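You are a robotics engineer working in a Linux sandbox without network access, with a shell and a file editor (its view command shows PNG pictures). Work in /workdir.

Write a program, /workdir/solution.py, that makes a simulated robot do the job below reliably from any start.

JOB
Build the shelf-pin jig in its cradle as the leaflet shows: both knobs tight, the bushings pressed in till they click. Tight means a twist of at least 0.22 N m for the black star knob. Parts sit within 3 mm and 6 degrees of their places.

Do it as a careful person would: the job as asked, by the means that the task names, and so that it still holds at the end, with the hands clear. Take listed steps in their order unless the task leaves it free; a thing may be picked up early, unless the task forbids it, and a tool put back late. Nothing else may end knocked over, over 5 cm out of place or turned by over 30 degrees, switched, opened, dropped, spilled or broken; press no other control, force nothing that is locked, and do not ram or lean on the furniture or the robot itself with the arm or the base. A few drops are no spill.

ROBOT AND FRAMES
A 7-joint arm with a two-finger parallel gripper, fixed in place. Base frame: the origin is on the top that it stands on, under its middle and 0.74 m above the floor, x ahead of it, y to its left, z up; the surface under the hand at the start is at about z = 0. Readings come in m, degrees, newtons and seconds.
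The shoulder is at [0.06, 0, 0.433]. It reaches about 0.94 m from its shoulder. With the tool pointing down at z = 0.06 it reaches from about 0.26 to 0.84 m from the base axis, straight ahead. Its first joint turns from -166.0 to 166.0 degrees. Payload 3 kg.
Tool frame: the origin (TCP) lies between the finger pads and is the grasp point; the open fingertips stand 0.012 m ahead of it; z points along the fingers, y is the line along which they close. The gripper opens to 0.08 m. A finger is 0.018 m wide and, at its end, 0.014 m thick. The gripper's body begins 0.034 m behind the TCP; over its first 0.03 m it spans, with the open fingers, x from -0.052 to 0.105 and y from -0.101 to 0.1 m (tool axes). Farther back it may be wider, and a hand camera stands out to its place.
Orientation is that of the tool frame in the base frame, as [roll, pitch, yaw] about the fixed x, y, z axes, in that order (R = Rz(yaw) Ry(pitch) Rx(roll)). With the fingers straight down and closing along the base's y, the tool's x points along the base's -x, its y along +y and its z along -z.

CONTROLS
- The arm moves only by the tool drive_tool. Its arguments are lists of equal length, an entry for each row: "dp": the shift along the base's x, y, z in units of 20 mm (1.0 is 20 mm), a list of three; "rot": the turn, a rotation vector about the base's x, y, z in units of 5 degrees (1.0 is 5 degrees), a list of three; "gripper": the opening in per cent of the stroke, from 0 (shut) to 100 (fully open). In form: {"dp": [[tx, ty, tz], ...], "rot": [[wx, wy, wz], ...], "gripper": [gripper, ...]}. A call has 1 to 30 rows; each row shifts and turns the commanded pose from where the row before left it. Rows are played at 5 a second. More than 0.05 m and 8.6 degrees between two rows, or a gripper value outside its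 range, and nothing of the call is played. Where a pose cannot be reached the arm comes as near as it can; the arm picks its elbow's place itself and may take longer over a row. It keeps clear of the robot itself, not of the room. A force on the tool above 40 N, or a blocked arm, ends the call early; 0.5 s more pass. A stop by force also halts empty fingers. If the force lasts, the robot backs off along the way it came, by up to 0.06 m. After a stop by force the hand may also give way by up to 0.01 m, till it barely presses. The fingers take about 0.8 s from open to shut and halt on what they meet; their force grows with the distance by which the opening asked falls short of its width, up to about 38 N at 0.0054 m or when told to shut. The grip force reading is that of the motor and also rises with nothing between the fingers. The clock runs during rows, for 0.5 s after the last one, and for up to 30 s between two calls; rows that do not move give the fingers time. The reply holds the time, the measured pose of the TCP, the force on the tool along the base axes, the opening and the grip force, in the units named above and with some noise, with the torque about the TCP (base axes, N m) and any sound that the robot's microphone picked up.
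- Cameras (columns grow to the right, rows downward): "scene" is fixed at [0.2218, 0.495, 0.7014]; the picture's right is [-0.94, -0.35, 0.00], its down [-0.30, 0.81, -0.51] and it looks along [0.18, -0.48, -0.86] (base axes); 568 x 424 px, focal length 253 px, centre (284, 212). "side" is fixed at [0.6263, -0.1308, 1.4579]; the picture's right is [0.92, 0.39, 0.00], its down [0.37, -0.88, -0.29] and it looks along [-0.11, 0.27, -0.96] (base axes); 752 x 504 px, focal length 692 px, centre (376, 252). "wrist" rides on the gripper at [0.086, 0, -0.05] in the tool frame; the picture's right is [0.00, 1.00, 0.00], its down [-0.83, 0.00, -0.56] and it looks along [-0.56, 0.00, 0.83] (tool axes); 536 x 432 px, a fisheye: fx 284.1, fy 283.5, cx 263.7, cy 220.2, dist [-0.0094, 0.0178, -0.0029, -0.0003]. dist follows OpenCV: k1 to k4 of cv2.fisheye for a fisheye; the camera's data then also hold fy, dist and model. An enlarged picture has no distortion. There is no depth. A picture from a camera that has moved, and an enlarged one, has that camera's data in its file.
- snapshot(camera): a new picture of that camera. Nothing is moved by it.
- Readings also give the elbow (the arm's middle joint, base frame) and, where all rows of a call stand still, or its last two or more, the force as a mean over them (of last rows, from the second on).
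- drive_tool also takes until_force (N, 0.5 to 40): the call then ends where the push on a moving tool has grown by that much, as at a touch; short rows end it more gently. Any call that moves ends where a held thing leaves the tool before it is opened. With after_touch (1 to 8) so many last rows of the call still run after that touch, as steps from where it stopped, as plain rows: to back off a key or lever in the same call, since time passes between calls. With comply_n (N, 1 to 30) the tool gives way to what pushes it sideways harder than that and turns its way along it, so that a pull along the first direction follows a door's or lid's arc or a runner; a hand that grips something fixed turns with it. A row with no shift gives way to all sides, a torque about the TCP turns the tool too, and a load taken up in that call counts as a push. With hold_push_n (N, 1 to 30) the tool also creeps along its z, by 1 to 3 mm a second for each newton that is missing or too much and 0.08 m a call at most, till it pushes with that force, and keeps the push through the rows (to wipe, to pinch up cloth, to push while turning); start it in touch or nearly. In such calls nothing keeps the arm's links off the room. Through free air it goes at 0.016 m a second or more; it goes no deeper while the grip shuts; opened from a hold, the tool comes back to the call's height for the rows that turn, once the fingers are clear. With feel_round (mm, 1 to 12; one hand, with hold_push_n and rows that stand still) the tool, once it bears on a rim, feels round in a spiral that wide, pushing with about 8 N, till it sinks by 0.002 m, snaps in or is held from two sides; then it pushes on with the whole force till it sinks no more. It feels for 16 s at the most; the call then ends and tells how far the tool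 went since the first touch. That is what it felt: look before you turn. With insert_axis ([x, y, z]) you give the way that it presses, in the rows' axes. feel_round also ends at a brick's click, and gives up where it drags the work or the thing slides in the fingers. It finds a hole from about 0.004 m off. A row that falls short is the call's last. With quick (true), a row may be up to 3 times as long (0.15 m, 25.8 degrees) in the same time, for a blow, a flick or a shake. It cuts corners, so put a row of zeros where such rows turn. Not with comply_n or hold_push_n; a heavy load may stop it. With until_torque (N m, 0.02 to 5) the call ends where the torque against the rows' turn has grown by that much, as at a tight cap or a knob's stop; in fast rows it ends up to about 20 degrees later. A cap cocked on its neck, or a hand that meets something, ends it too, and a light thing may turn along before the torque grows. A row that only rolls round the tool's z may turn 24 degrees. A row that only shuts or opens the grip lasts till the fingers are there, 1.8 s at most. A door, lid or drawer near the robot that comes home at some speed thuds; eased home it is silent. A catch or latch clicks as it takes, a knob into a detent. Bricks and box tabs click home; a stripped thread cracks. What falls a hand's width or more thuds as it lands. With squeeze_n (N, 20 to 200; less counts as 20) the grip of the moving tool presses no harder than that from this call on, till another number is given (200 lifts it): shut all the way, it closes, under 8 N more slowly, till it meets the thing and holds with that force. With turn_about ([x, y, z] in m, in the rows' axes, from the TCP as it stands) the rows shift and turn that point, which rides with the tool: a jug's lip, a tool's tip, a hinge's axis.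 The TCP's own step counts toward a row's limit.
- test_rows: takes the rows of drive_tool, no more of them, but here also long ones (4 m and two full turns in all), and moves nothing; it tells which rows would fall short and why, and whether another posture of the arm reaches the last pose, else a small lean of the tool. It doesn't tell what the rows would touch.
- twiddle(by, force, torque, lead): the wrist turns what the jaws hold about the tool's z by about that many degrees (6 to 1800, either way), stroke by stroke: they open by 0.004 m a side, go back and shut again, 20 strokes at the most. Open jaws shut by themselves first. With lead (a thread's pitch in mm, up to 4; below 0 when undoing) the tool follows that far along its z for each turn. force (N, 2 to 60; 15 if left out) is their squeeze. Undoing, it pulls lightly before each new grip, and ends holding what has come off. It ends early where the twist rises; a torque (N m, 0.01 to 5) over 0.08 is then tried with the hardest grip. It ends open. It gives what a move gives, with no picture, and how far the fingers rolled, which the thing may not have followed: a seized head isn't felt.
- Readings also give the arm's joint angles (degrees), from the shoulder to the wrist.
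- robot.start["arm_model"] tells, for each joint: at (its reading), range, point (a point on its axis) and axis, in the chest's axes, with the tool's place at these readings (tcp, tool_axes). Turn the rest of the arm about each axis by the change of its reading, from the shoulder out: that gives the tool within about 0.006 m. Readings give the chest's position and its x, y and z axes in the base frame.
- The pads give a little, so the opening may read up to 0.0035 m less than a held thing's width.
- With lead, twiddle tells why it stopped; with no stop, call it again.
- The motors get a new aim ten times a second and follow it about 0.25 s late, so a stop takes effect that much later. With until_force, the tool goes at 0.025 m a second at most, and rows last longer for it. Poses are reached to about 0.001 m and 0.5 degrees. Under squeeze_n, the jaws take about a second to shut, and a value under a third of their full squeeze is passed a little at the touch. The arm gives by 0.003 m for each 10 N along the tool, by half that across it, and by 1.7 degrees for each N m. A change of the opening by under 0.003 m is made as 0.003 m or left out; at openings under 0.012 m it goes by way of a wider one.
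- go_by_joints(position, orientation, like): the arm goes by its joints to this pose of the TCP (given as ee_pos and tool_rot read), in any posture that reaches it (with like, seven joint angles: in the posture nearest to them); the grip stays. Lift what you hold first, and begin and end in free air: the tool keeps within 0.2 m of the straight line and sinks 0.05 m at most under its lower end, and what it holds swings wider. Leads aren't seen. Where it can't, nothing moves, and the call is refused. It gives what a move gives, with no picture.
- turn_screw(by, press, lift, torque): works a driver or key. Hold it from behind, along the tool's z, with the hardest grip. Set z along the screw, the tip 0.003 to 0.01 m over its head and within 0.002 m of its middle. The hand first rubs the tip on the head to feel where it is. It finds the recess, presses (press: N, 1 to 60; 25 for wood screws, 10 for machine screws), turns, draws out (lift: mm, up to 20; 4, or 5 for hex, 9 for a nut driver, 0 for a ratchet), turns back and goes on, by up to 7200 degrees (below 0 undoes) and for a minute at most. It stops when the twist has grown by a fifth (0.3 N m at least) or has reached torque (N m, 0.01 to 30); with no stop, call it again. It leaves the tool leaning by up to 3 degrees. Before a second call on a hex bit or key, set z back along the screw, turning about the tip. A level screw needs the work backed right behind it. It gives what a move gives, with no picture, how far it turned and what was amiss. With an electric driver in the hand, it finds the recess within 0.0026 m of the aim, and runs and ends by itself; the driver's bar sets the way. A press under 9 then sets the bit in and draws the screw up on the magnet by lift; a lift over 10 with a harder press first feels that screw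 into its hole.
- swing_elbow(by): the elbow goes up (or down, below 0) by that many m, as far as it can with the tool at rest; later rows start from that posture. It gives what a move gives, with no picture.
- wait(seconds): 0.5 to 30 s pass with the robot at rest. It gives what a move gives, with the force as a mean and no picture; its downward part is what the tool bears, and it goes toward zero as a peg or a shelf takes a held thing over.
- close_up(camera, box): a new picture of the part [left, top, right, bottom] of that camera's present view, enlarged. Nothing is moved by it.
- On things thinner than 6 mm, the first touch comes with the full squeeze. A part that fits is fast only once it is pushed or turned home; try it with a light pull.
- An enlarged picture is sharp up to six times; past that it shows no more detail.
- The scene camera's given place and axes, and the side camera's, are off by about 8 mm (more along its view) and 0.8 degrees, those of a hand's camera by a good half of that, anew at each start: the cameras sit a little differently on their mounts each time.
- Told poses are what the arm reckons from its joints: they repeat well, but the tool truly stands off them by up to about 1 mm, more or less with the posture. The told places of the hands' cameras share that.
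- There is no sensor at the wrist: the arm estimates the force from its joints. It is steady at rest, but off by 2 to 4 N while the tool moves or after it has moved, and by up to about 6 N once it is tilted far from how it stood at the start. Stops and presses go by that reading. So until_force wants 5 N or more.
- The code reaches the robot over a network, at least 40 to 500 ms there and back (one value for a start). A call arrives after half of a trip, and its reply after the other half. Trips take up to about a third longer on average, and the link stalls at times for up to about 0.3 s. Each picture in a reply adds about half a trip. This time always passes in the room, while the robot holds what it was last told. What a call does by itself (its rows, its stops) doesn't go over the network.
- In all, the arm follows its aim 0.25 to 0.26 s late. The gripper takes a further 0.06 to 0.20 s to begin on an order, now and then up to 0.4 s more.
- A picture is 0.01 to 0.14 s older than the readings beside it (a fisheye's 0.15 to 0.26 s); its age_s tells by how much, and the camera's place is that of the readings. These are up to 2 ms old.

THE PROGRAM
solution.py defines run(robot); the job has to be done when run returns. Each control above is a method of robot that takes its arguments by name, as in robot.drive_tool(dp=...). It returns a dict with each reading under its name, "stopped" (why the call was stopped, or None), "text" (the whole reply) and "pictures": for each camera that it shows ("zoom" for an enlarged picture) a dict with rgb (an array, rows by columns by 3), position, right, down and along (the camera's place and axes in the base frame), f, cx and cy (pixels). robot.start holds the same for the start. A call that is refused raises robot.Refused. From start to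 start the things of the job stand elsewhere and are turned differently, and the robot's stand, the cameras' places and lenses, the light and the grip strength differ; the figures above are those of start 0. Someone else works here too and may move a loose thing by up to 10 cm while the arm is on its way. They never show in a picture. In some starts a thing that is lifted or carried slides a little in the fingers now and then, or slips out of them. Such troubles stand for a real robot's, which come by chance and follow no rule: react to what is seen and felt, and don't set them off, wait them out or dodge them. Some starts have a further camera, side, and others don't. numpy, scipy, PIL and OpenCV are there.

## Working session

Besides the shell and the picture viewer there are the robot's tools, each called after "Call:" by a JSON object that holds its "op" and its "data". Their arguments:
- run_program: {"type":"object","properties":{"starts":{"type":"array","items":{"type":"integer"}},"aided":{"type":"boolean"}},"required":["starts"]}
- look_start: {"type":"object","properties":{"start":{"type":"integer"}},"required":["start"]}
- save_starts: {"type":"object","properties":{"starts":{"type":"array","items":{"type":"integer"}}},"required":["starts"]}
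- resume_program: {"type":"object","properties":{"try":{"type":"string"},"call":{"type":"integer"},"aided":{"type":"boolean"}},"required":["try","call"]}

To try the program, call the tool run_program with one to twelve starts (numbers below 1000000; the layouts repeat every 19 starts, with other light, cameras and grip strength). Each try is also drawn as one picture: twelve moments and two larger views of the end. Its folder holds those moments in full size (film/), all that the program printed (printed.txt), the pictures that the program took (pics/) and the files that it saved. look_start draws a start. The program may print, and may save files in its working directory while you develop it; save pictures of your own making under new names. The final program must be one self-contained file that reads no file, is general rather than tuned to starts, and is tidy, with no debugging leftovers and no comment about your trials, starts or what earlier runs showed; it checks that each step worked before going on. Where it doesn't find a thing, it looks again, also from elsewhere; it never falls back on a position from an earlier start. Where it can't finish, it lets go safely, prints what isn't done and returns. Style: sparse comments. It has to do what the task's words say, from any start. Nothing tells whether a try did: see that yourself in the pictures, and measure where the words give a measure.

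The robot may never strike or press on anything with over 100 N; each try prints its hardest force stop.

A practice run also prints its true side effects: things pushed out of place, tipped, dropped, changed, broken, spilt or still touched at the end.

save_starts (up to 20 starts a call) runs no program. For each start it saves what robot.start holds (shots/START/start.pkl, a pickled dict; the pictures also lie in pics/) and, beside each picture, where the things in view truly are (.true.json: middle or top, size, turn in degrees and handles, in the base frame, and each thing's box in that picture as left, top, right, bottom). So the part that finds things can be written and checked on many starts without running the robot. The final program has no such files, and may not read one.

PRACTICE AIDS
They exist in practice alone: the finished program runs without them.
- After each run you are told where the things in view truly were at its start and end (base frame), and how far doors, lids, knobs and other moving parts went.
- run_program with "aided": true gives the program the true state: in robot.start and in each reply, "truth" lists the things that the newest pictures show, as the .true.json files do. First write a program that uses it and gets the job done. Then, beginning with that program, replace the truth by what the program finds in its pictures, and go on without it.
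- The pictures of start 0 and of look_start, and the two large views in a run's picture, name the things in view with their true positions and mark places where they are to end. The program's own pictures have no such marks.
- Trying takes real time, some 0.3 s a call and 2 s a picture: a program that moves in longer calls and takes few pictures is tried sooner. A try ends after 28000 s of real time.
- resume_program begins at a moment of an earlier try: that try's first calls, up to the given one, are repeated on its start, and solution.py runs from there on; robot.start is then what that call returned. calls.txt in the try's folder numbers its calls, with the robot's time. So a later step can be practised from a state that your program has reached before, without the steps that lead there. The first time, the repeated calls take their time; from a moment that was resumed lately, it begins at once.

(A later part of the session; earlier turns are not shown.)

Call:
{"op": "run_program", "data": {"starts": [4997,4998,4999,5000,5001,5002,5003,5004,5005,5006,5007,5008]}}

```text
start 4997: the program ran to its end; ended at 1223 s after 752 calls; force stops 0; side effects: none; picture: runs/042_start4997/film.png
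truly, at the start (base frame, m): studded maple fence middle [0.487, 0.087, 0.027], turned 20.0 degrees; blue guide plate middle [0.792, 0.352, 0.018], turned 105.0 degrees; red index pin middle [0.418, 0.398, 0.018], turned 23.0 degrees; white nylon washer middle [0.669, 0.338, 0.029], turned 1.0 degrees; white nylon washer middle [0.668, 0.393, 0.029], turned 1.0 degrees; steel drill bushing middle [0.305, 0.406, 0.011], turned 129.0 degrees; steel drill bushing middle [0.105, 0.466, 0.011], turned 149.0 degrees; steel drill bushing middle [0.358, 0.378, 0.011], turned 142.0 degrees; steel drill bushing middle [0.255, 0.406, 0.011], turned 55.0 degrees; steel drill bushing middle [0.304, 0.328, 0.011], turned -171.0 degrees; black star knob middle [0.591, 0.342, 0.011], turned -143.0 degrees; black star knob middle [0.446, 0.266, 0.023], turned 78.0 degrees; knob holder middle [0.67, 0.293, 0.017], turned 1.0 degrees
truly, at the end (base frame, m): studded maple fence middle [0.426, 0.288, 0.039], turned 1.0 degrees; blue guide plate middle [0.427, 0.27, 0.044], turned 1.0 degrees; red index pin middle [0.507, 0.254, 0.055], turned -58.0 degrees; white nylon washer middle [0.543, 0.289, 0.053], turned 31.0 degrees; white nylon washer middle [0.307, 0.285, 0.053], turned -47.0 degrees; steel drill bushing middle [0.475, 0.254, 0.049], turned 162.0 degrees; steel drill bushing middle [0.411, 0.252, 0.049], turned 69.0 degrees; steel drill bushing middle [0.379, 0.252, 0.049], turned 179.0 degrees; steel drill bushing middle [0.443, 0.253, 0.049], turned -43.0 degrees; steel drill bushing middle [0.347, 0.251, 0.049], turned -163.0 degrees; black star knob middle [0.308, 0.285, 0.067], turned -42.0 degrees; black star knob middle [0.543, 0.289, 0.067], turned -128.0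 degrees; knob holder middle [0.67, 0.293, 0.017], turned 1.0 degrees; jig leaflet middle [0.477, 0.582, 0.133], turned 8.0 degrees; plate rest middle [0.792, 0.352, 0.006], turned 15.0 degrees
The jig is built.

start 4998: the program ran to its end; ended at 1376 s after 841 calls; force stops 1, the hardest at 43 N; side effects: none; picture: runs/042_start4998/film.png
truly, at the start (base frame, m): studded maple fence middle [0.349, 0.392, 0.027], turned 175.0 degrees; blue guide plate middle [0.87, 0.198, 0.012], turned -21.0 degrees; red index pin middle [0.21, 0.334, 0.018], turned -90.0 degrees; white nylon washer middle [0.626, 0.236, 0.029], turned -23.0 degrees; white nylon washer middle [0.648, 0.287, 0.029], turned -23.0 degrees; steel drill bushing middle [-0.004, 0.258, 0.009], turned 56.0 degrees; steel drill bushing middle [0.226, 0.298, 0.011], turned -169.0 degrees; steel drill bushing middle [0.185, 0.113, 0.011], turned -130.0 degrees; steel drill bushing middle [0.378, 0.119, 0.011], turned -44.0 degrees; steel drill bushing middle [0.266, 0.308, 0.009], turned 64.0 degrees; black star knob middle [0.322, 0.077, 0.011], turned 17.0 degrees; black star knob middle [0.458, 0.127, 0.011], turned -176.0 degrees; knob holder middle [0.609, 0.194, 0.017], turned -23.0 degrees
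truly, at the end (base frame, m): studded maple fence middle [0.386, 0.251, 0.039], turned 177.0 degrees; blue guide plate middle [0.385, 0.233, 0.044], turned -2.0 degrees; red index pin middle [0.463, 0.213, 0.055], turned -63.0 degrees; white nylon washer middle [0.268, 0.256, 0.053], turned -55.0 degrees; white nylon washer middle [0.503, 0.245, 0.053], turned -22.0 degrees; steel drill bushing middle [0.432, 0.214, 0.049], turned -132.0 degrees; steel drill bushing middle [0.304, 0.22, 0.049], turned 95.0 degrees; steel drill bushing middle [0.336, 0.218, 0.049], turned -103.0 degrees; steel drill bushing middle [0.368, 0.217, 0.049], turned 26.0 degrees; steel drill bushing middle [0.4, 0.215, 0.049], turned -139.0 degrees; black star knob middle [0.502, 0.245, 0.067], turned -154.0 degrees; black star knob middle [0.267, 0.257, 0.067], turned -178.0 degrees; knob holder middle [0.609, 0.194, 0.017], turned -23.0 degrees; jig leaflet middle [0.514, 0.551, 0.133], turned -11.0 degrees; plate rest middle [0.784, 0.202, 0.006], turned -7.0 degrees
The jig is built.

start 4999: the program ran to its end; ended at 1298 s after 791 calls; force stops 1, the hardest at 40 N; side effects: none; picture: runs/042_start4999/film.png
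truly, at the start (base frame, m): studded maple fence middle [0.389, 0.401, 0.027], turned 5.0 degrees; blue guide plate middle [0.781, 0.387, 0.018], turned 117.0 degrees; red index pin middle [0.434, 0.207, 0.018], turned 44.0 degrees; white nylon washer middle [0.619, 0.356, 0.029], turned -2.0 degrees; white nylon washer middle [0.622, 0.411, 0.029], turned -2.0 degrees; steel drill bushing middle [0.279, 0.103, 0.011], turned 160.0 degrees; steel drill bushing middle [0.409, 0.251, 0.011], turned -164.0 degrees; steel drill bushing middle [0.236, 0.139, 0.011], turned 22.0 degrees; steel drill bushing middle [-0.002, 0.308, 0.011], turned 106.0 degrees; steel drill bushing middle [0.2, 0.402, 0.011], turned -139.0 degrees; black star knob middle [0.403, 0.477, 0.011], turned 136.0 degrees; black star knob middle [0.517, 0.473, 0.011], turned 81.0 degrees; bushing holder middle [0.132, 0.278, 0.009], turned 6.0 degrees; jig leaflet middle [0.338, 0.626, 0.133], turned 5.0 degrees
truly, at the end (base frame, m): studded maple fence middle [0.399, 0.325, 0.039], turned 6.0 degrees; blue guide plate middle [0.401, 0.307, 0.044], turned 6.0 degrees; red index pin middle [0.482, 0.299, 0.055], turned 111.0 degrees; white nylon washer middle [0.281, 0.313, 0.053], turned -23.0 degrees; white nylon washer middle [0.515, 0.337, 0.053], turned -51.0 degrees; steel drill bushing middle [0.419, 0.292, 0.049], turned 99.0 degrees; steel drill bushing middle [0.355, 0.285, 0.049], turned -107.0 degrees; steel drill bushing middle [0.451, 0.296, 0.049], turned 44.0 degrees; steel drill bushing middle [0.387, 0.289, 0.049], turned 38.0 degrees; steel drill bushing middle [0.324, 0.282, 0.049], turned 141.0 degrees; black star knob middle [0.515, 0.338, 0.067], turned 135.0 degrees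; black star knob middle [0.281, 0.313, 0.067], turned 89.0 degrees; knob holder middle [0.617, 0.311, 0.017], turned -2.0 degrees; jig leaflet middle [0.338, 0.626, 0.133], turned 5.0 degrees; plate rest middle [0.781, 0.387, 0.006], turned 27.0 degrees
The jig is built.

start 5000: the program ran to its end; ended at 1259 s after 797 calls; force stops 0; side effects: none; picture: runs/042_start5000/film.png
truly, at the start (base frame, m): studded maple fence middle [0.603, 0.079, 0.027], turned 65.0 degrees; blue guide plate middle [0.337, -0.219, 0.014], turned -31.0 degrees; red index pin middle [0.4, 0.3, 0.018], turned 88.0 degrees; white nylon washer middle [0.405, -0.019, 0.029], turned -130.0 degrees; white nylon washer middle [0.447, -0.054, 0.029], turned -130.0 degrees; steel drill bushing middle [0.766, 0.216, 0.011], turned 131.0 degrees; steel drill bushing middle [0.541, 0.372, 0.011], turned 172.0 degrees; steel drill bushing middle [0.671, 0.256, 0.011], turned -25.0 degrees; steel drill bushing middle [0.498, 0.4, 0.011], turned -32.0 degrees; steel drill bushing middle [0.531, 0.31, 0.011], turned 168.0 degrees; black star knob middle [0.485, 0.183, 0.023], turned -27.0 degrees; black star knob middle [0.42, 0.032, 0.025], turned 141.0 degrees
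truly, at the end (base frame, m): studded maple fence middle [0.535, 0.17, 0.039], turned 50.0 degrees; blue guide plate middle [0.521, 0.18, 0.044], turned -130.0 degrees; red index pin middle [0.457, 0.13, 0.055], turned 119.0 degrees; white nylon washer middle [0.61, 0.26, 0.053], turned -120.0 degrees; white nylon washer middle [0.46, 0.079, 0.053], turned -126.0 degrees; steel drill bushing middle [0.477, 0.154, 0.049], turned 81.0 degrees; steel drill bushing middle [0.539, 0.228, 0.049], turned 145.0 degrees; steel drill bushing middle [0.498, 0.179, 0.049], turned -85.0 degrees; steel drill bushing middle [0.518, 0.203, 0.049], turned -110.0 degrees; steel drill bushing middle [0.559, 0.253, 0.049], turned -135.0 degrees; black star knob middle [0.612, 0.26, 0.067], turned -15.0 degrees; black star knob middle [0.46, 0.08, 0.067], turned 50.0 degrees; knob holder middle [0.371, 0.01, 0.017], turned -130.0 degrees; jig leaflet middle [0.753, -0.057, 0.133], turned -131.0 degrees; plate rest middle [0.298, -0.116, 0.006], turned -130.0 degrees
Trouble: the guide plate is not where it was.
The jig is built.

start 5001: the program ran to its end; ended at 1848 s after 1003 calls; force stops 0; side effects: none; picture: runs/042_start5001/film.png
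truly, at the start (base frame, m): studded maple fence middle [0.44, 0.286, 0.027], turned -13.0 degrees; blue guide plate middle [0.84, 0.154, 0.018], turned 98.0 degrees; red index pin middle [0.302, 0.091, 0.018], turned -149.0 degrees; white nylon washer middle [0.697, 0.246, 0.029], turned 0.0 degrees; white nylon washer middle [0.696, 0.301, 0.029], turned 0.0 degrees; steel drill bushing middle [0.074, 0.249, 0.011], turned 149.0 degrees; steel drill bushing middle [0.437, 0.125, 0.011], turned -39.0 degrees; steel drill bushing middle [0.237, -0.05, 0.011], turned -99.0 degrees; steel drill bushing middle [0.151, 0.299, 0.011], turned 63.0 degrees; steel drill bushing middle [0.397, 0.36, 0.011], turned 163.0 degrees; black star knob middle [0.602, 0.109, 0.011], turned 15.0 degrees; black star knob middle [0.612, 0.161, 0.013], turned -52.0 degrees; jig leaflet middle [0.429, 0.499, 0.133], turned -4.0 degrees; bushing holder middle [0.159, 0.186, 0.009], turned -1.0 degrees
truly, at the end (base frame, m): studded maple fence middle [0.429, 0.201, 0.039], turned -1.0 degrees; blue guide plate middle [0.429, 0.183, 0.044], turned 0.0 degrees; red index pin middle [0.51, 0.166, 0.055], turned -171.0 degrees; white nylon washer middle [0.547, 0.199, 0.053], turned 144.0 degrees; white nylon washer middle [0.311, 0.201, 0.053], turned 27.0 degrees; steel drill bushing middle [0.477, 0.166, 0.049], turned 156.0 degrees; steel drill bushing middle [0.381, 0.166, 0.049], turned 31.0 degrees; steel drill bushing middle [0.413, 0.166, 0.049], turned 96.0 degrees; steel drill bushing middle [0.349, 0.167, 0.049], turned -86.0 degrees; steel drill bushing middle [0.445, 0.166, 0.049], turned 112.0 degrees; black star knob middle [0.546, 0.201, 0.067], turned 123.0 degrees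; black star knob middle [0.312, 0.202, 0.067], turned 1.0 degrees; knob holder middle [0.697, 0.201, 0.017], turned 0.0 degrees; jig leaflet middle [0.429, 0.499, 0.133], turned -4.0 degrees; plate rest middle [0.84, 0.154, 0.006], turned 8.0 degrees
Trouble: the bushing slipped out of the fingers.
Trouble: the fingers missed the bushing.
The jig is built.

start 5002: the program ran to its end; ended at 1472 s after 768 calls; force stops 1, the hardest at 44 N; side effects: none; picture: runs/042_start5002/film.png
truly, at the start (base frame, m): studded maple fence middle [0.394, 0.055, 0.027], turned -132.0 degrees; blue guide plate middle [0.186, -0.244, 0.018], turned -52.0 degrees; red index pin middle [0.544, 0.105, 0.018], turned 165.0 degrees; white nylon washer middle [0.289, -0.165, 0.029], turned -132.0 degrees; white nylon washer middle [0.33, -0.202, 0.029], turned -132.0 degrees; steel drill bushing middle [0.501, 0.09, 0.011], turned -65.0 degrees; steel drill bushing middle [0.304, 0.35, 0.011], turned -34.0 degrees; steel drill bushing middle [0.457, 0.038, 0.011], turned -112.0 degrees; steel drill bushing middle [0.263, 0.232, 0.011], turned 152.0 degrees; steel drill bushing middle [0.579, 0.139, 0.011], turned -163.0 degrees; black star knob middle [0.372, 0.148, 0.023], turned -85.0 degrees; black star knob middle [0.276, 0.153, 0.011], turned 109.0 degrees; bushing holder middle [0.503, 0.314, 0.009], turned -129.0 degrees; jig leaflet middle [0.627, -0.025, 0.133], turned -129.0 degrees
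truly, at the end (base frame, m): studded maple fence middle [0.345, 0.093, 0.039], turned -129.0 degrees; blue guide plate middle [0.331, 0.104, 0.044], turned -129.0 degrees; red index pin middle [0.267, 0.053, 0.055], turned 96.0 degrees; white nylon washer middle [0.42, 0.185, 0.053], turned -39.0 degrees; white nylon washer middle [0.269, 0.001, 0.053], turned -49.0 degrees; steel drill bushing middle [0.288, 0.078, 0.049], turned -16.0 degrees; steel drill bushing middle [0.348, 0.152, 0.049], turned -134.0 degrees; steel drill bushing middle [0.328, 0.127, 0.049], turned 178.0 degrees; steel drill bushing middle [0.369, 0.177, 0.049], turned 164.0 degrees; steel drill bushing middle [0.308, 0.102, 0.049], turned 92.0 degrees; black star knob middle [0.27, 0.001, 0.067], turned -88.0 degrees; black star knob middle [0.42, 0.186, 0.067], turned 76.0 degrees; jig leaflet middle [0.627, -0.025, 0.133], turned -129.0 degrees; knob holder middle [0.255, -0.135, 0.017], turned -132.0 degrees; bushing holder middle [0.503, 0.314, 0.009], turned -129.0 degrees
The jig is built.

start 5003: the program ran to its end; ended at 1356 s after 802 calls; force stops 0; side effects: none; picture: runs/042_start5003/film.png
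truly, at the start (base frame, m): studded maple fence middle [0.406, 0.627, 0.027], turned 85.0 degrees; blue guide plate middle [0.342, 0.01, 0.006], turned -126.0 degrees; red index pin middle [0.217, 0.548, 0.018], turned 146.0 degrees; white nylon washer middle [0.285, 0.245, 0.029], turned -88.0 degrees; white nylon washer middle [0.34, 0.247, 0.029], turned -88.0 degrees; steel drill bushing middle [0.411, 0.443, 0.011], turned -174.0 degrees; steel drill bushing middle [0.129, 0.697, 0.011], turned -164.0 degrees; steel drill bushing middle [0.201, 0.593, 0.011], turned 75.0 degrees; steel drill bushing middle [0.341, 0.632, 0.011], turned -8.0 degrees; steel drill bushing middle [0.351, 0.539, 0.01], turned -99.0 degrees; black star knob middle [0.274, 0.518, 0.023], turned 134.0 degrees; black star knob middle [0.426, 0.246, 0.011], turned 92.0 degrees; knob holder middle [0.24, 0.243, 0.017], turned -88.0 degrees
truly, at the end (base frame, m): studded maple fence middle [0.287, 0.459, 0.039], turned 85.0 degrees; blue guide plate middle [0.27, 0.46, 0.044], turned -95.0 degrees; red index pin middle [0.246, 0.382, 0.055], turned 81.0 degrees; white nylon washer middle [0.276, 0.342, 0.053], turned -60.0 degrees; white nylon washer middle [0.298, 0.577, 0.053], turned -77.0 degrees; steel drill bushing middle [0.249, 0.414, 0.049], turned -94.0 degrees; steel drill bushing middle [0.26, 0.542, 0.049], turned 154.0 degrees; steel drill bushing middle [0.255, 0.478, 0.049], turned 34.0 degrees; steel drill bushing middle [0.258, 0.51, 0.049], turned -27.0 degrees; steel drill bushing middle [0.252, 0.446, 0.049], turned 63.0 degrees; black star knob middle [0.298, 0.578, 0.067], turned 85.0 degrees; black star knob middle [0.276, 0.343, 0.067], turned 103.0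 degrees; knob holder middle [0.24, 0.243, 0.017], turned -88.0 degrees; jig leaflet middle [0.6, 0.461, 0.133], turned -89.0 degrees; plate rest middle [0.256, 0.09, 0.006], turned -95.0 degrees
Trouble: the bushing slipped out of the fingers.
The jig is built.

start 5004: the program ran to its end; ended at 1280 s after 824 calls; force stops 0; side effects: none; picture: runs/042_start5004/film.png
truly, at the start (base frame, m): studded maple fence middle [0.484, -0.039, 0.027], turned -139.0 degrees; blue guide plate middle [0.111, -0.286, 0.018], turned -28.0 degrees; red index pin middle [0.416, 0.308, 0.018], turned 0.0 degrees; white nylon washer middle [0.266, -0.17, 0.029], turned -130.0 degrees; white nylon washer middle [0.309, -0.206, 0.029], turned -130.0 degrees; steel drill bushing middle [0.255, 0.097, 0.011], turned 102.0 degrees; steel drill bushing middle [0.317, 0.265, 0.011], turned 1.0 degrees; steel drill bushing middle [0.6, 0.376, 0.011], turned 92.0 degrees; steel drill bushing middle [0.314, 0.173, 0.011], turned -26.0 degrees; steel drill bushing middle [0.548, 0.157, 0.009], turned -38.0 degrees; black star knob middle [0.421, 0.062, 0.023], turned -138.0 degrees; black star knob middle [0.306, 0.084, 0.013], turned 61.0 degrees; bushing holder middle [0.613, 0.214, 0.009], turned -122.0 degrees
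truly, at the end (base frame, m): studded maple fence middle [0.376, 0.031, 0.039], turned -131.0 degrees; blue guide plate middle [0.362, 0.042, 0.044], turned -131.0 degrees; red index pin middle [0.296, -0.007, 0.055], turned 78.0 degrees; white nylon washer middle [0.298, -0.058, 0.053], turned -132.0 degrees; white nylon washer middle [0.453, 0.119, 0.053], turned 0.0 degrees; steel drill bushing middle [0.402, 0.113, 0.049], turned 102.0 degrees; steel drill bushing middle [0.36, 0.065, 0.049], turned -129.0 degrees; steel drill bushing middle [0.318, 0.017, 0.049], turned 168.0 degrees; steel drill bushing middle [0.339, 0.041, 0.049], turned 37.0 degrees; steel drill bushing middle [0.381, 0.089, 0.049], turned -111.0 degrees; black star knob middle [0.298, -0.059, 0.067], turned -62.0 degrees; black star knob middle [0.454, 0.12, 0.067], turned 95.0 degrees; jig leaflet middle [0.554, -0.197, 0.133], turned -136.0 degrees; knob holder middle [0.232, -0.142, 0.017], turned -130.0 degrees; bushing holder middle [0.613, 0.214, 0.009], turned -122.0 degrees
Trouble: the fingers missed the knob.
The jig is built.

start 5005: the program ran to its end; ended at 1240 s after 740 calls; force stops 0; side effects: none; picture: runs/042_start5005/film.png
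truly, at the start (base frame, m): studded maple fence middle [0.332, 0.478, 0.027], turned -84.0 degrees; blue guide plate middle [0.398, 0.083, 0.018], turned 2.0 degrees; red index pin middle [0.052, 0.681, 0.018], turned 69.0 degrees; white nylon washer middle [0.287, 0.192, 0.029], turned -92.0 degrees; white nylon washer middle [0.342, 0.19, 0.029], turned -92.0 degrees; steel drill bushing middle [0.081, 0.572, 0.011], turned 172.0 degrees; steel drill bushing middle [0.338, 0.694, 0.011], turned -37.0 degrees; steel drill bushing middle [0.244, 0.572, 0.011], turned -4.0 degrees; steel drill bushing middle [0.056, 0.528, 0.011], turned -151.0 degrees; steel drill bushing middle [0.38, 0.593, 0.011], turned 6.0 degrees; black star knob middle [0.19, 0.42, 0.023], turned -88.0 degrees; black star knob middle [0.39, 0.196, 0.013], turned -24.0 degrees; plate rest middle [0.398, 0.083, 0.006], turned -88.0 degrees; knob holder middle [0.242, 0.194, 0.017], turned -92.0 degrees
truly, at the end (base frame, m): studded maple fence middle [0.219, 0.44, 0.039], turned -84.0 degrees; blue guide plate middle [0.202, 0.438, 0.044], turned -84.0 degrees; red index pin middle [0.194, 0.357, 0.055], turned 0.0 degrees; white nylon washer middle [0.207, 0.557, 0.053], turned 1.0 degrees; white nylon washer middle [0.232, 0.323, 0.053], turned -32.0 degrees; steel drill bushing middle [0.183, 0.452, 0.049], turned -156.0 degrees; steel drill bushing middle [0.187, 0.42, 0.049], turned -7.0 degrees; steel drill bushing middle [0.176, 0.516, 0.049], turned 15.0 degrees; steel drill bushing middle [0.18, 0.484, 0.049], turned 146.0 degrees; steel drill bushing middle [0.19, 0.389, 0.049], turned 84.0 degrees; black star knob middle [0.206, 0.556, 0.067], turned -108.0 degrees;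 black star knob middle [0.232, 0.324, 0.067], turned 125.0 degrees; knob holder middle [0.242, 0.194, 0.017], turned -92.0 degrees; jig leaflet middle [0.534, 0.53, 0.133], turned -79.0 degrees
The jig is built.

start 5006: the program ran to its end; ended at 1472 s after 792 calls; force stops 2, the hardest at 41 N; side effects: none; picture: runs/042_start5006/film.png
truly, at the start (base frame, m): studded maple fence middle [0.438, -0.046, 0.027], turned -135.0 degrees; blue guide plate middle [0.077, -0.267, 0.018], turned -64.0 degrees; red index pin middle [0.383, 0.156, 0.018], turned -103.0 degrees; white nylon washer middle [0.223, -0.203, 0.029], turned -138.0 degrees; white nylon washer middle [0.26, -0.244, 0.029], turned -138.0 degrees; steel drill bushing middle [0.512, 0.28, 0.01], turned 48.0 degrees; steel drill bushing middle [0.742, 0.135, 0.011], turned -32.0 degrees; steel drill bushing middle [0.557, 0.389, 0.011], turned 86.0 degrees; steel drill bushing middle [0.651, 0.281, 0.011], turned -104.0 degrees; steel drill bushing middle [0.353, 0.272, 0.011], turned 78.0 degrees; black star knob middle [0.217, -0.104, 0.011], turned -64.0 degrees; black star knob middle [0.272, 0.023, 0.011], turned 35.0 degrees; bushing holder middle [0.579, 0.186, 0.009], turned -133.0 degrees; jig leaflet middle [0.597, -0.185, 0.133], turned -133.0 degrees
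truly, at the end (base frame, m): studded maple fence middle [0.396, -0.003, 0.039], turned -139.0 degrees; blue guide plate middle [0.384, 0.01, 0.044], turned -139.0 degrees; red index pin middle [0.313, -0.03, 0.055], turned -33.0 degrees; white nylon washer middle [0.308, -0.081, 0.053], turned -142.0 degrees; white nylon washer middle [0.485, 0.074, 0.053], turned -3.0 degrees; steel drill bushing middle [0.409, 0.054, 0.049], turned -3.0 degrees; steel drill bushing middle [0.337, -0.009, 0.049], turned 61.0 degrees; steel drill bushing middle [0.385, 0.033, 0.049], turned 1.0 degrees; steel drill bushing middle [0.361, 0.012, 0.049], turned -128.0 degrees; steel drill bushing middle [0.433, 0.075, 0.049], turned 91.0 degrees; black star knob middle [0.486, 0.075, 0.067], turned 32.0 degrees; black star knob middle [0.307, -0.08, 0.067], turned 70.0 degrees; jig leaflet middle [0.597, -0.185, 0.133], turned -133.0 degrees; knob holder middle [0.193, -0.169, 0.017], turned -138.0 degrees; bushing holder middle [0.579, 0.186, 0.009], turned -133.0 degrees
The jig is built.

start 5007: the program ran to its end; ended at 1174 s after 769 calls; force stops 0; side effects: none; picture: runs/042_start5007/film.png
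truly, at the start (base frame, m): studded maple fence middle [0.389, -0.377, 0.027], turned -88.0 degrees; blue guide plate middle [0.279, -0.788, 0.018], turned 19.0 degrees; red index pin middle [0.414, -0.162, 0.018], turned 98.0 degrees; white nylon washer middle [0.302, -0.649, 0.029], turned -93.0 degrees; white nylon washer middle [0.357, -0.652, 0.029], turned -93.0 degrees; steel drill bushing middle [0.43, -0.212, 0.011], turned -64.0 degrees; steel drill bushing middle [0.077, -0.205, 0.011], turned -91.0 degrees; steel drill bushing middle [0.459, -0.485, 0.011], turned -28.0 degrees; steel drill bushing middle [0.271, -0.235, 0.011], turned 45.0 degrees; steel drill bushing middle [0.433, -0.058, 0.011], turned 156.0 degrees; black star knob middle [0.178, -0.513, 0.011], turned 14.0 degrees; black star knob middle [0.306, -0.353, 0.023], turned 153.0 degrees; knob holder middle [0.257, -0.647, 0.017], turned -93.0 degrees; plate rest middle [0.279, -0.788, 0.006], turned -71.0 degrees
truly, at the end (base frame, m): studded maple fence middle [0.321, -0.416, 0.039], turned -85.0 degrees; blue guide plate middle [0.303, -0.419, 0.044], turned -85.0 degrees; red index pin middle [0.292, -0.5, 0.055], turned 133.0 degrees; white nylon washer middle [0.311, -0.299, 0.053], turned -129.0 degrees; white nylon washer middle [0.33, -0.534, 0.053], turned -112.0 degrees; steel drill bushing middle [0.284, -0.404, 0.049], turned -75.0 degrees; steel drill bushing middle [0.289, -0.468, 0.049], turned 63.0 degrees; steel drill bushing middle [0.279, -0.34, 0.049], turned -63.0 degrees; steel drill bushing middle [0.282, -0.372, 0.049], turned 49.0 degrees; steel drill bushing middle [0.287, -0.436, 0.049], turned 70.0 degrees; black star knob middle [0.332, -0.535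, 0.067], turned -24.0 degrees; black star knob middle [0.309, -0.299, 0.067], turned 172.0 degrees; knob holder middle [0.257, -0.647, 0.017], turned -93.0 degrees; jig leaflet middle [0.633, -0.436, 0.133], turned -93.0 degrees; plate rest middle [0.278, -0.788, 0.006], turned -71.0 degrees
The jig is built.

start 5008: the program ran to its end; ended at 1305 s after 757 calls; force stops 0; side effects: none; picture: runs/042_start5008/film.png
truly, at the start (base frame, m): studded maple fence middle [0.349, -0.268, 0.027], turned -171.0 degrees; blue guide plate middle [-0.048, -0.326, 0.018], turned -74.0 degrees; red index pin middle [0.481, -0.112, 0.018], turned -177.0 degrees; white nylon washer middle [0.121, -0.282, 0.029], turned 177.0 degrees; white nylon washer middle [0.118, -0.337, 0.029], turned 177.0 degrees; steel drill bushing middle [0.571, -0.056, 0.011], turned -7.0 degrees; steel drill bushing middle [0.438, -0.338, 0.011], turned 96.0 degrees; steel drill bushing middle [0.742, -0.228, 0.011], turned -45.0 degrees; steel drill bushing middle [0.419, -0.113, 0.011], turned -51.0 degrees; steel drill bushing middle [0.532, -0.213, 0.011], turned 136.0 degrees; black star knob middle [0.177, -0.176, 0.022], turned -5.0 degrees; black star knob middle [0.3, -0.166, 0.023], turned 132.0 degrees; bushing holder middle [0.622, -0.185, 0.009], turned -180.0 degrees
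truly, at the end (base frame, m): studded maple fence middle [0.351, -0.203, 0.039], turned -180.0 degrees; blue guide plate middle [0.352, -0.186, 0.044], turned -180.0 degrees; red index pin middle [0.271, -0.169, 0.055], turned 94.0 degrees; white nylon washer middle [0.469, -0.204, 0.053], turned -117.0 degrees; white nylon washer middle [0.234, -0.204, 0.053], turned -157.0 degrees; steel drill bushing middle [0.368, -0.169, 0.049], turned 13.0 degrees; steel drill bushing middle [0.336, -0.169, 0.049], turned 179.0 degrees; steel drill bushing middle [0.304, -0.169, 0.049], turned -95.0 degrees; steel drill bushing middle [0.4, -0.169, 0.049], turned -118.0 degrees; steel drill bushing middle [0.432, -0.169, 0.049], turned 121.0 degrees; black star knob middle [0.232, -0.203, 0.067], turned 150.0 degrees; black star knob middle [0.471, -0.204, 0.067], turned -19.0 degrees; jig leaflet middle [0.341, -0.516, 0.133], turned -176.0 degrees; knob holder middle [0.123, -0.237, 0.017], turned 177.0 degrees; bushing holder middle [0.622, -0.185, 0.009], turned -180.0 degrees; plate rest middle [-0.001, -0.275, 0.006], turned 163.0 degrees
The jig is built.
```

View /workdir/runs/042_start5001/film.png

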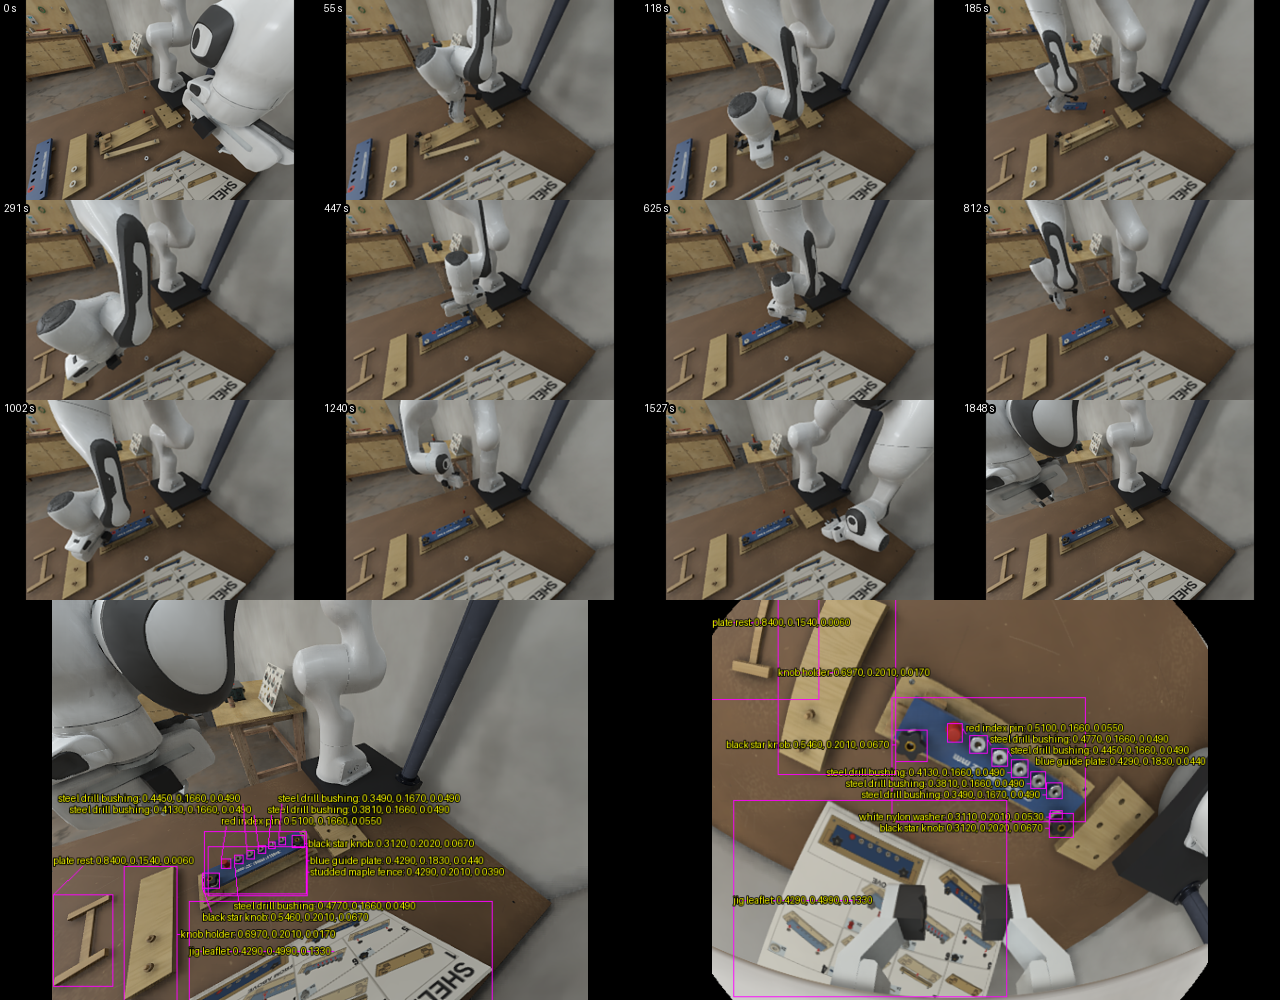

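Call:
{"op": "run_program", "data": {"starts": [5009,5010,5011,5012,5013,5014,5015]}}

```text
start 5009: the program ran to its end; ended at 1464 s after 859 calls; force stops 0; side effects: none; picture: runs/043_start5009/film.png
truly, at the start (base frame, m): studded maple fence middle [0.614, 0.071, 0.027], turned -158.0 degrees; blue guide plate middle [0.242, -0.111, 0.018], turned -41.0 degrees; red index pin middle [0.585, 0.342, 0.018], turned -145.0 degrees; white nylon washer middle [0.353, -0.024, 0.029], turned -134.0 degrees; white nylon washer middle [0.393, -0.062, 0.029], turned -134.0 degrees; steel drill bushing middle [0.71, 0.234, 0.011], turned -163.0 degrees; steel drill bushing middle [0.46, 0.211, 0.01], turned 53.0 degrees; steel drill bushing middle [0.845, 0.289, 0.011], turned -120.0 degrees; steel drill bushing middle [0.515, 0.285, 0.011], turned 86.0 degrees; steel drill bushing middle [0.567, 0.467, 0.011], turned 127.0 degrees; black star knob middle [0.342, 0.079, 0.014], turned 24.0 degrees; black star knob middle [0.377, 0.125, 0.017], turned -44.0 degrees; jig leaflet middle [0.705, -0.126, 0.133], turned -133.0 degrees; knob holder middle [0.32, 0.007, 0.017], turned -134.0 degrees; plate rest middle [0.242, -0.111, 0.006], turned -131.0 degrees
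truly, at the end (base frame, m): studded maple fence middle [0.543, 0.166, 0.039], turned -132.0 degrees; blue guide plate middle [0.529, 0.178, 0.044], turned -131.0 degrees; red index pin middle [0.464, 0.129, 0.055], turned 127.0 degrees; white nylon washer middle [0.465, 0.079, 0.053], turned -93.0 degrees; white nylon washer middle [0.621, 0.254, 0.053], turned -91.0 degrees; steel drill bushing middle [0.548, 0.225, 0.049], turned -92.0 degrees; steel drill bushing middle [0.569, 0.249, 0.049], turned 148.0 degrees; steel drill bushing middle [0.485, 0.153, 0.049], turned -154.0 degrees; steel drill bushing middle [0.527, 0.201, 0.049], turned 12.0 degrees; steel drill bushing middle [0.506, 0.177, 0.049], turned 59.0 degrees; black star knob middle [0.465, 0.079, 0.067], turned 119.0 degrees; black star knob middle [0.622, 0.256, 0.067], turned 89.0 degrees; knob holder middle [0.32, 0.007, 0.017], turned -134.0 degrees; jig leaflet middle [0.705, -0.126, 0.133], turned -133.0 degrees; plate rest middle [0.242, -0.111, 0.006], turned -131.0 degrees
The jig is built.

start 5010: the program ran to its end; ended at 1498 s after 941 calls; force stops 0; side effects: none; picture: runs/043_start5010/film.png
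truly, at the start (base frame, m): studded maple fence middle [0.451, 0.112, 0.027], turned 143.0 degrees; blue guide plate middle [0.627, -0.288, 0.018], turned 17.0 degrees; red index pin middle [0.247, 0.153, 0.018], turned 59.0 degrees; white nylon washer middle [0.513, -0.136, 0.029], turned -40.0 degrees; white nylon washer middle [0.549, -0.094, 0.029], turned -40.0 degrees; steel drill bushing middle [0.242, -0.108, 0.011], turned 60.0 degrees; steel drill bushing middle [0.255, 0.347, 0.011], turned 50.0 degrees; steel drill bushing middle [0.292, 0.199, 0.011], turned 97.0 degrees; steel drill bushing middle [0.177, 0.049, 0.011], turned -130.0 degrees; steel drill bushing middle [0.33, 0.167, 0.009], turned 168.0 degrees; black star knob middle [0.36, -0.076, 0.011], turned -165.0 degrees; black star knob middle [0.269, 0.022, 0.011], turned -153.0 degrees; knob holder middle [0.484, -0.171, 0.017], turned -40.0 degrees; plate rest middle [0.627, -0.288, 0.006], turned -73.0 degrees; jig leaflet middle [0.552, 0.31, 0.133], turned -42.0 degrees
truly, at the end (base frame, m): studded maple fence middle [0.386, 0.046, 0.039], turned 137.0 degrees; blue guide plate middle [0.373, 0.034, 0.044], turned -43.0 degrees; red index pin middle [0.421, -0.033, 0.055], turned 20.0 degrees; white nylon washer middle [0.472, -0.034, 0.053], turned -27.0 degrees; white nylon washer middle [0.299, 0.127, 0.053], turned 65.0 degrees; steel drill bushing middle [0.35, 0.032, 0.049], turned -9.0 degrees; steel drill bushing middle [0.397, -0.011, 0.049], turned 96.0 degrees; steel drill bushing middle [0.303, 0.076, 0.049], turned 66.0 degrees; steel drill bushing middle [0.327, 0.054, 0.049], turned -129.0 degrees; steel drill bushing middle [0.374, 0.011, 0.049], turned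 34.0 degrees; black star knob middle [0.472, -0.034, 0.067], turned -148.0 degrees; black star knob middle [0.299, 0.125, 0.067], turned -77.0 degrees; knob holder middle [0.484, -0.171, 0.017], turned -40.0 degrees; jig leaflet middle [0.552, 0.31, 0.133], turned -42.0 degrees; plate rest middle [0.627, -0.288, 0.006], turned -73.0 degrees
Trouble: the fingers missed the bushing.
The jig is built.

start 5011: the program ran to its end; ended at 1257 s after 751 calls; force stops 1, the hardest at 40 N; side effects: none; picture: runs/043_start5011/film.png
truly, at the start (base frame, m): studded maple fence middle [0.314, 0.499, 0.027], turned -85.0 degrees; blue guide plate middle [0.376, 0.075, 0.016], turned 143.0 degrees; red index pin middle [0.148, 0.439, 0.018], turned -51.0 degrees; white nylon washer middle [0.238, 0.264, 0.029], turned -95.0 degrees; white nylon washer middle [0.293, 0.26, 0.029], turned -95.0 degrees; steel drill bushing middle [0.062, 0.614, 0.011], turned 73.0 degrees; steel drill bushing middle [0.039, 0.789, 0.009], turned -100.0 degrees; steel drill bushing middle [0.263, 0.643, 0.011], turned -82.0 degrees; steel drill bushing middle [0.274, 0.536, 0.011], turned 74.0 degrees; steel drill bushing middle [0.364, 0.684, 0.011], turned -21.0 degrees; black star knob middle [0.384, 0.407, 0.011], turned -98.0 degrees; black star knob middle [0.203, 0.459, 0.023], turned 124.0 degrees; jig leaflet middle [0.535, 0.496, 0.133], turned -80.0 degrees; knob holder middle [0.193, 0.268, 0.017], turned -95.0 degrees; plate rest middle [0.269, 0.123, 0.006], turned -85.0 degrees
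truly, at the end (base frame, m): studded maple fence middle [0.233, 0.492, 0.039], turned -85.0 degrees; blue guide plate middle [0.216, 0.489, 0.044], turned -85.0 degrees; red index pin middle [0.206, 0.408, 0.055], turned -113.0 degrees; white nylon washer middle [0.243, 0.374, 0.053], turned -89.0 degrees; white nylon washer middle [0.222, 0.609, 0.053], turned -64.0 degrees; steel drill bushing middle [0.197, 0.504, 0.049], turned 81.0 degrees; steel drill bushing middle [0.203, 0.44, 0.049], turned -121.0 degrees; steel drill bushing middle [0.195, 0.536, 0.049], turned -143.0 degrees; steel drill bushing middle [0.192, 0.568, 0.049], turned 95.0 degrees; steel drill bushing middle [0.2, 0.472, 0.049], turned -48.0 degrees; black star knob middle [0.243, 0.373, 0.067], turned -103.0 degrees; black star knob middle [0.222, 0.608, 0.067], turned -135.0 degrees; knob holder middle [0.193, 0.268, 0.017], turned -95.0 degrees; jig leaflet middle [0.535, 0.496, 0.133], turned -80.0 degrees; plate rest middle [0.269, 0.123, 0.006], turned -85.0 degrees; bushing holder middle [0.148, 0.734, 0.009], turned -90.0 degrees
The jig is built.

start 5012: the program ran to its end; ended at 1262 s after 831 calls; force stops 1, the hardest at 41 N; side effects: none; picture: runs/043_start5012/film.png
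truly, at the start (base frame, m): studded maple fence middle [0.49, -0.07, 0.027], turned -137.0 degrees; blue guide plate middle [0.148, -0.39, 0.01], turned -131.0 degrees; red index pin middle [0.517, 0.141, 0.018], turned 70.0 degrees; white nylon washer middle [0.356, -0.247, 0.029], turned -137.0 degrees; white nylon washer middle [0.394, -0.287, 0.029], turned -137.0 degrees; steel drill bushing middle [0.358, 0.01, 0.011], turned 18.0 degrees; steel drill bushing middle [0.721, 0.098, 0.009], turned -166.0 degrees; steel drill bushing middle [0.68, 0.325, 0.011], turned -174.0 degrees; steel drill bushing middle [0.315, -0.003, 0.011], turned -118.0 degrees; steel drill bushing middle [0.653, 0.029, 0.011], turned 141.0 degrees; black star knob middle [0.38, -0.084, 0.023], turned 154.0 degrees; black star knob middle [0.252, 0.044, 0.011], turned -141.0 degrees; knob holder middle [0.325, -0.214, 0.017], turned -137.0 degrees; plate rest middle [0.183, -0.319, 0.006], turned -125.0 degrees; jig leaflet middle [0.654, -0.159, 0.133], turned -135.0 degrees
truly, at the end (base frame, m): studded maple fence middle [0.436, -0.022, 0.039], turned -140.0 degrees; blue guide plate middle [0.425, -0.008, 0.044], turned -140.0 degrees; red index pin middle [0.352, -0.046, 0.055], turned 154.0 degrees; white nylon washer middle [0.526, 0.053, 0.053], turned -65.0 degrees; white nylon washer middle [0.345, -0.096, 0.053], turned -94.0 degrees; steel drill bushing middle [0.451, 0.035, 0.049], turned 80.0 degrees; steel drill bushing middle [0.401, -0.005, 0.049], turned 14.0 degrees; steel drill bushing middle [0.377, -0.026, 0.049], turned 67.0 degrees; steel drill bushing middle [0.475, 0.056, 0.049], turned 60.0 degrees; steel drill bushing middle [0.426, 0.015,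 0.049], turned -162.0 degrees; black star knob middle [0.527, 0.052, 0.067], turned -66.0 degrees; black star knob middle [0.346, -0.096, 0.067], turned 36.0 degrees; knob holder middle [0.325, -0.214, 0.017], turned -137.0 degrees; jig leaflet middle [0.654, -0.159, 0.133], turned -135.0 degrees; plate rest middle [0.183, -0.319, 0.006], turned -125.0 degrees
Trouble: the washer slipped out of the fingers.
Trouble: the fingers did not get round the part.
The jig is built.

start 5013: the program ran to its end; ended at 1185 s after 778 calls; force stops 0; side effects: none; picture: runs/043_start5013/film.png
truly, at the start (base frame, m): studded maple fence middle [0.535, 0.015, 0.027], turned -136.0 degrees; blue guide plate middle [0.167, -0.21, 0.014], turned -140.0 degrees; red index pin middle [0.622, 0.014, 0.018], turned 122.0 degrees; white nylon washer middle [0.364, -0.097, 0.029], turned -133.0 degrees; white nylon washer middle [0.405, -0.134, 0.029], turned -133.0 degrees; steel drill bushing middle [0.641, 0.173, 0.011], turned 107.0 degrees; steel drill bushing middle [0.365, 0.251, 0.011], turned 169.0 degrees; steel drill bushing middle [0.807, 0.271, 0.017], turned -86.0 degrees; steel drill bushing middle [0.464, 0.326, 0.011], turned -13.0 degrees; steel drill bushing middle [0.505, 0.198, 0.011], turned -73.0 degrees; black star knob middle [0.435, -0.258, 0.011], turned -93.0 degrees; black star knob middle [0.318, 0.145, 0.011], turned 145.0 degrees; bushing holder middle [0.704, 0.281, 0.009], turned -117.0 degrees; jig leaflet middle [0.754, -0.075, 0.133], turned -125.0 degrees; knob holder middle [0.331, -0.067, 0.017], turned -133.0 degrees
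truly, at the end (base frame, m): studded maple fence middle [0.494, 0.073, 0.039], turned -133.0 degrees; blue guide plate middle [0.482, 0.085, 0.044], turned -133.0 degrees; red index pin middle [0.416, 0.039, 0.055], turned 89.0 degrees; white nylon washer middle [0.576, 0.159, 0.053], turned -158.0 degrees; white nylon washer middle [0.413, -0.014, 0.053], turned -133.0 degrees; steel drill bushing middle [0.481, 0.108, 0.049], turned 130.0 degrees; steel drill bushing middle [0.525, 0.155, 0.049], turned 133.0 degrees; steel drill bushing middle [0.503, 0.132, 0.049], turned -116.0 degrees; steel drill bushing middle [0.459, 0.085, 0.049], turned 26.0 degrees; steel drill bushing middle [0.437, 0.062, 0.049], turned -26.0 degrees; black star knob middle [0.413, -0.014, 0.067], turned -103.0 degrees; black star knob middle [0.576, 0.159, 0.067], turned 76.0 degrees; knob holder middle [0.331, -0.067, 0.017], turned -133.0 degrees; jig leaflet middle [0.754, -0.075, 0.133], turned -125.0 degrees; plate rest middle [0.241, -0.197, 0.006], turned -134.0 degrees
Trouble: the fingers missed the bushing.
The jig is built.

start 5014: the program ran to its end; ended at 1234 s after 837 calls; force stops 0; side effects: none; picture: runs/043_start5014/film.png
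truly, at the start (base frame, m): studded maple fence middle [0.355, 0.463, 0.027], turned -90.0 degrees; blue guide plate middle [0.296, 0.057, 0.018], turned -14.0 degrees; red index pin middle [0.395, 0.414, 0.018], turned -169.0 degrees; white nylon washer middle [0.332, 0.206, 0.029], turned -88.0 degrees; white nylon washer middle [0.387, 0.207, 0.029], turned -88.0 degrees; steel drill bushing middle [0.061, 0.568, 0.011], turned 70.0 degrees; steel drill bushing middle [0.41, 0.684, 0.011], turned -7.0 degrees; steel drill bushing middle [0.144, 0.751, 0.011], turned -2.0 degrees; steel drill bushing middle [0.163, 0.555, 0.011], turned 140.0 degrees; steel drill bushing middle [0.021, 0.522, 0.011], turned -155.0 degrees; black star knob middle [0.419, 0.312, 0.011], turned -31.0 degrees; black star knob middle [0.377, 0.139, 0.016], turned 171.0 degrees; bushing holder middle [0.275, 0.714, 0.009], turned -90.0 degrees
truly, at the end (base frame, m): studded maple fence middle [0.292, 0.444, 0.039], turned -90.0 degrees; blue guide plate middle [0.274, 0.444, 0.044], turned -90.0 degrees; red index pin middle [0.257, 0.364, 0.055], turned -98.0 degrees; white nylon washer middle [0.293, 0.561, 0.053], turned 2.0 degrees; white nylon washer middle [0.291, 0.326, 0.053], turned -44.0 degrees; steel drill bushing middle [0.258, 0.524, 0.049], turned 32.0 degrees; steel drill bushing middle [0.257, 0.46, 0.049], turned -57.0 degrees; steel drill bushing middle [0.257, 0.492, 0.049], turned -22.0 degrees; steel drill bushing middle [0.257, 0.396, 0.049], turned -82.0 degrees; steel drill bushing middle [0.257, 0.428, 0.049], turned -170.0 degrees; black star knob middle [0.291, 0.325, 0.067], turned -157.0 degrees; black star knob middle [0.291, 0.563, 0.067],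 turned 125.0 degrees; knob holder middle [0.287, 0.204, 0.017], turned -88.0 degrees; jig leaflet middle [0.573, 0.392, 0.133], turned -89.0 degrees; plate rest middle [0.296, 0.057, 0.006], turned -104.0 degrees
Trouble: the bushing is not where it was.
The jig is built.

start 5015: the program ran to its end; ended at 1273 s after 742 calls; force stops 1, the hardest at 46 N; side effects: none; picture: runs/043_start5015/film.png
truly, at the start (base frame, m): studded maple fence middle [0.435, 0.002, 0.027], turned 55.0 degrees; blue guide plate middle [0.171, -0.259, 0.018], turned -26.0 degrees; red index pin middle [0.691, 0.175, 0.018], turned -50.0 degrees; white nylon washer middle [0.299, -0.19, 0.029], turned -125.0 degrees; white nylon washer middle [0.344, -0.221, 0.029], turned -125.0 degrees; steel drill bushing middle [0.609, 0.106, 0.011], turned 113.0 degrees; steel drill bushing middle [0.332, 0.198, 0.011], turned -103.0 degrees; steel drill bushing middle [0.687, 0.355, 0.011], turned -133.0 degrees; steel drill bushing middle [0.335, 0.131, 0.011], turned 31.0 degrees; steel drill bushing middle [0.439, 0.243, 0.011], turned -52.0 degrees; black star knob middle [0.222, 0.13, 0.011], turned -152.0 degrees; black star knob middle [0.389, 0.068, 0.023], turned 4.0 degrees; bushing holder middle [0.568, 0.286, 0.009], turned -130.0 degrees
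truly, at the end (base frame, m): studded maple fence middle [0.409, 0.069, 0.039], turned 50.0 degrees; blue guide plate middle [0.395, 0.08, 0.044], turned -130.0 degrees; red index pin middle [0.33, 0.03, 0.055], turned 80.0 degrees; white nylon washer middle [0.484, 0.159, 0.053], turned 25.0 degrees; white nylon washer middle [0.333, -0.021, 0.053], turned 24.0 degrees; steel drill bushing middle [0.412, 0.128, 0.049], turned 82.0 degrees; steel drill bushing middle [0.392, 0.103, 0.049], turned -168.0 degrees; steel drill bushing middle [0.351, 0.054, 0.049], turned -22.0 degrees; steel drill bushing middle [0.433, 0.152, 0.049], turned 44.0 degrees; steel drill bushing middle [0.371, 0.079, 0.049], turned -171.0 degrees; black star knob middle [0.334, -0.022, 0.067], turned 12.0 degrees; black star knob middle [0.486, 0.16, 0.067], turned 25.0 degrees; jig leaflet middle [0.676, -0.071, 0.133], turned -133.0 degrees; bushing holder middle [0.568, 0.286, 0.009], turned -130.0 degrees; knob holder middle [0.262, -0.164, 0.017], turned -125.0 degrees
Trouble: the index pin does not sit right.
The jig is built.
```

```bash
cd /workdir; cmp solution.py solution_042_final.py && echo same; grep -n "^import\|^from\|print(" solution.py; cat runs/04[23]*/printed.txt | sort | uniq -c
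```

```text
same
2:import functools
3:import heapq
4:import itertools
5:from collections import namedtuple
7:import cv2
8:import numpy as np
9:from numpy.lib.stride_tricks import sliding_window_view
10:from scipy import ndimage
11:from scipy.spatial.transform import Rotation
1965:                print(f"Trouble: {trouble}.")
1982:        print("Not done: " + ", ".join(name for name, _ in steps) + "." if steps else "The jig is built.")
     19 The jig is built.
      1 Trouble: the bushing is not where it was.
      2 Trouble: the bushing slipped out of the fingers.
      1 Trouble: the fingers did not get round the part.
      3 Trouble: the fingers missed the bushing.
      1 Trouble: the fingers missed the knob.
      1 Trouble: the guide plate is not where it was.
      1 Trouble: the index pin does not sit right.
      1 Trouble: the washer slipped out of the fingers.
```

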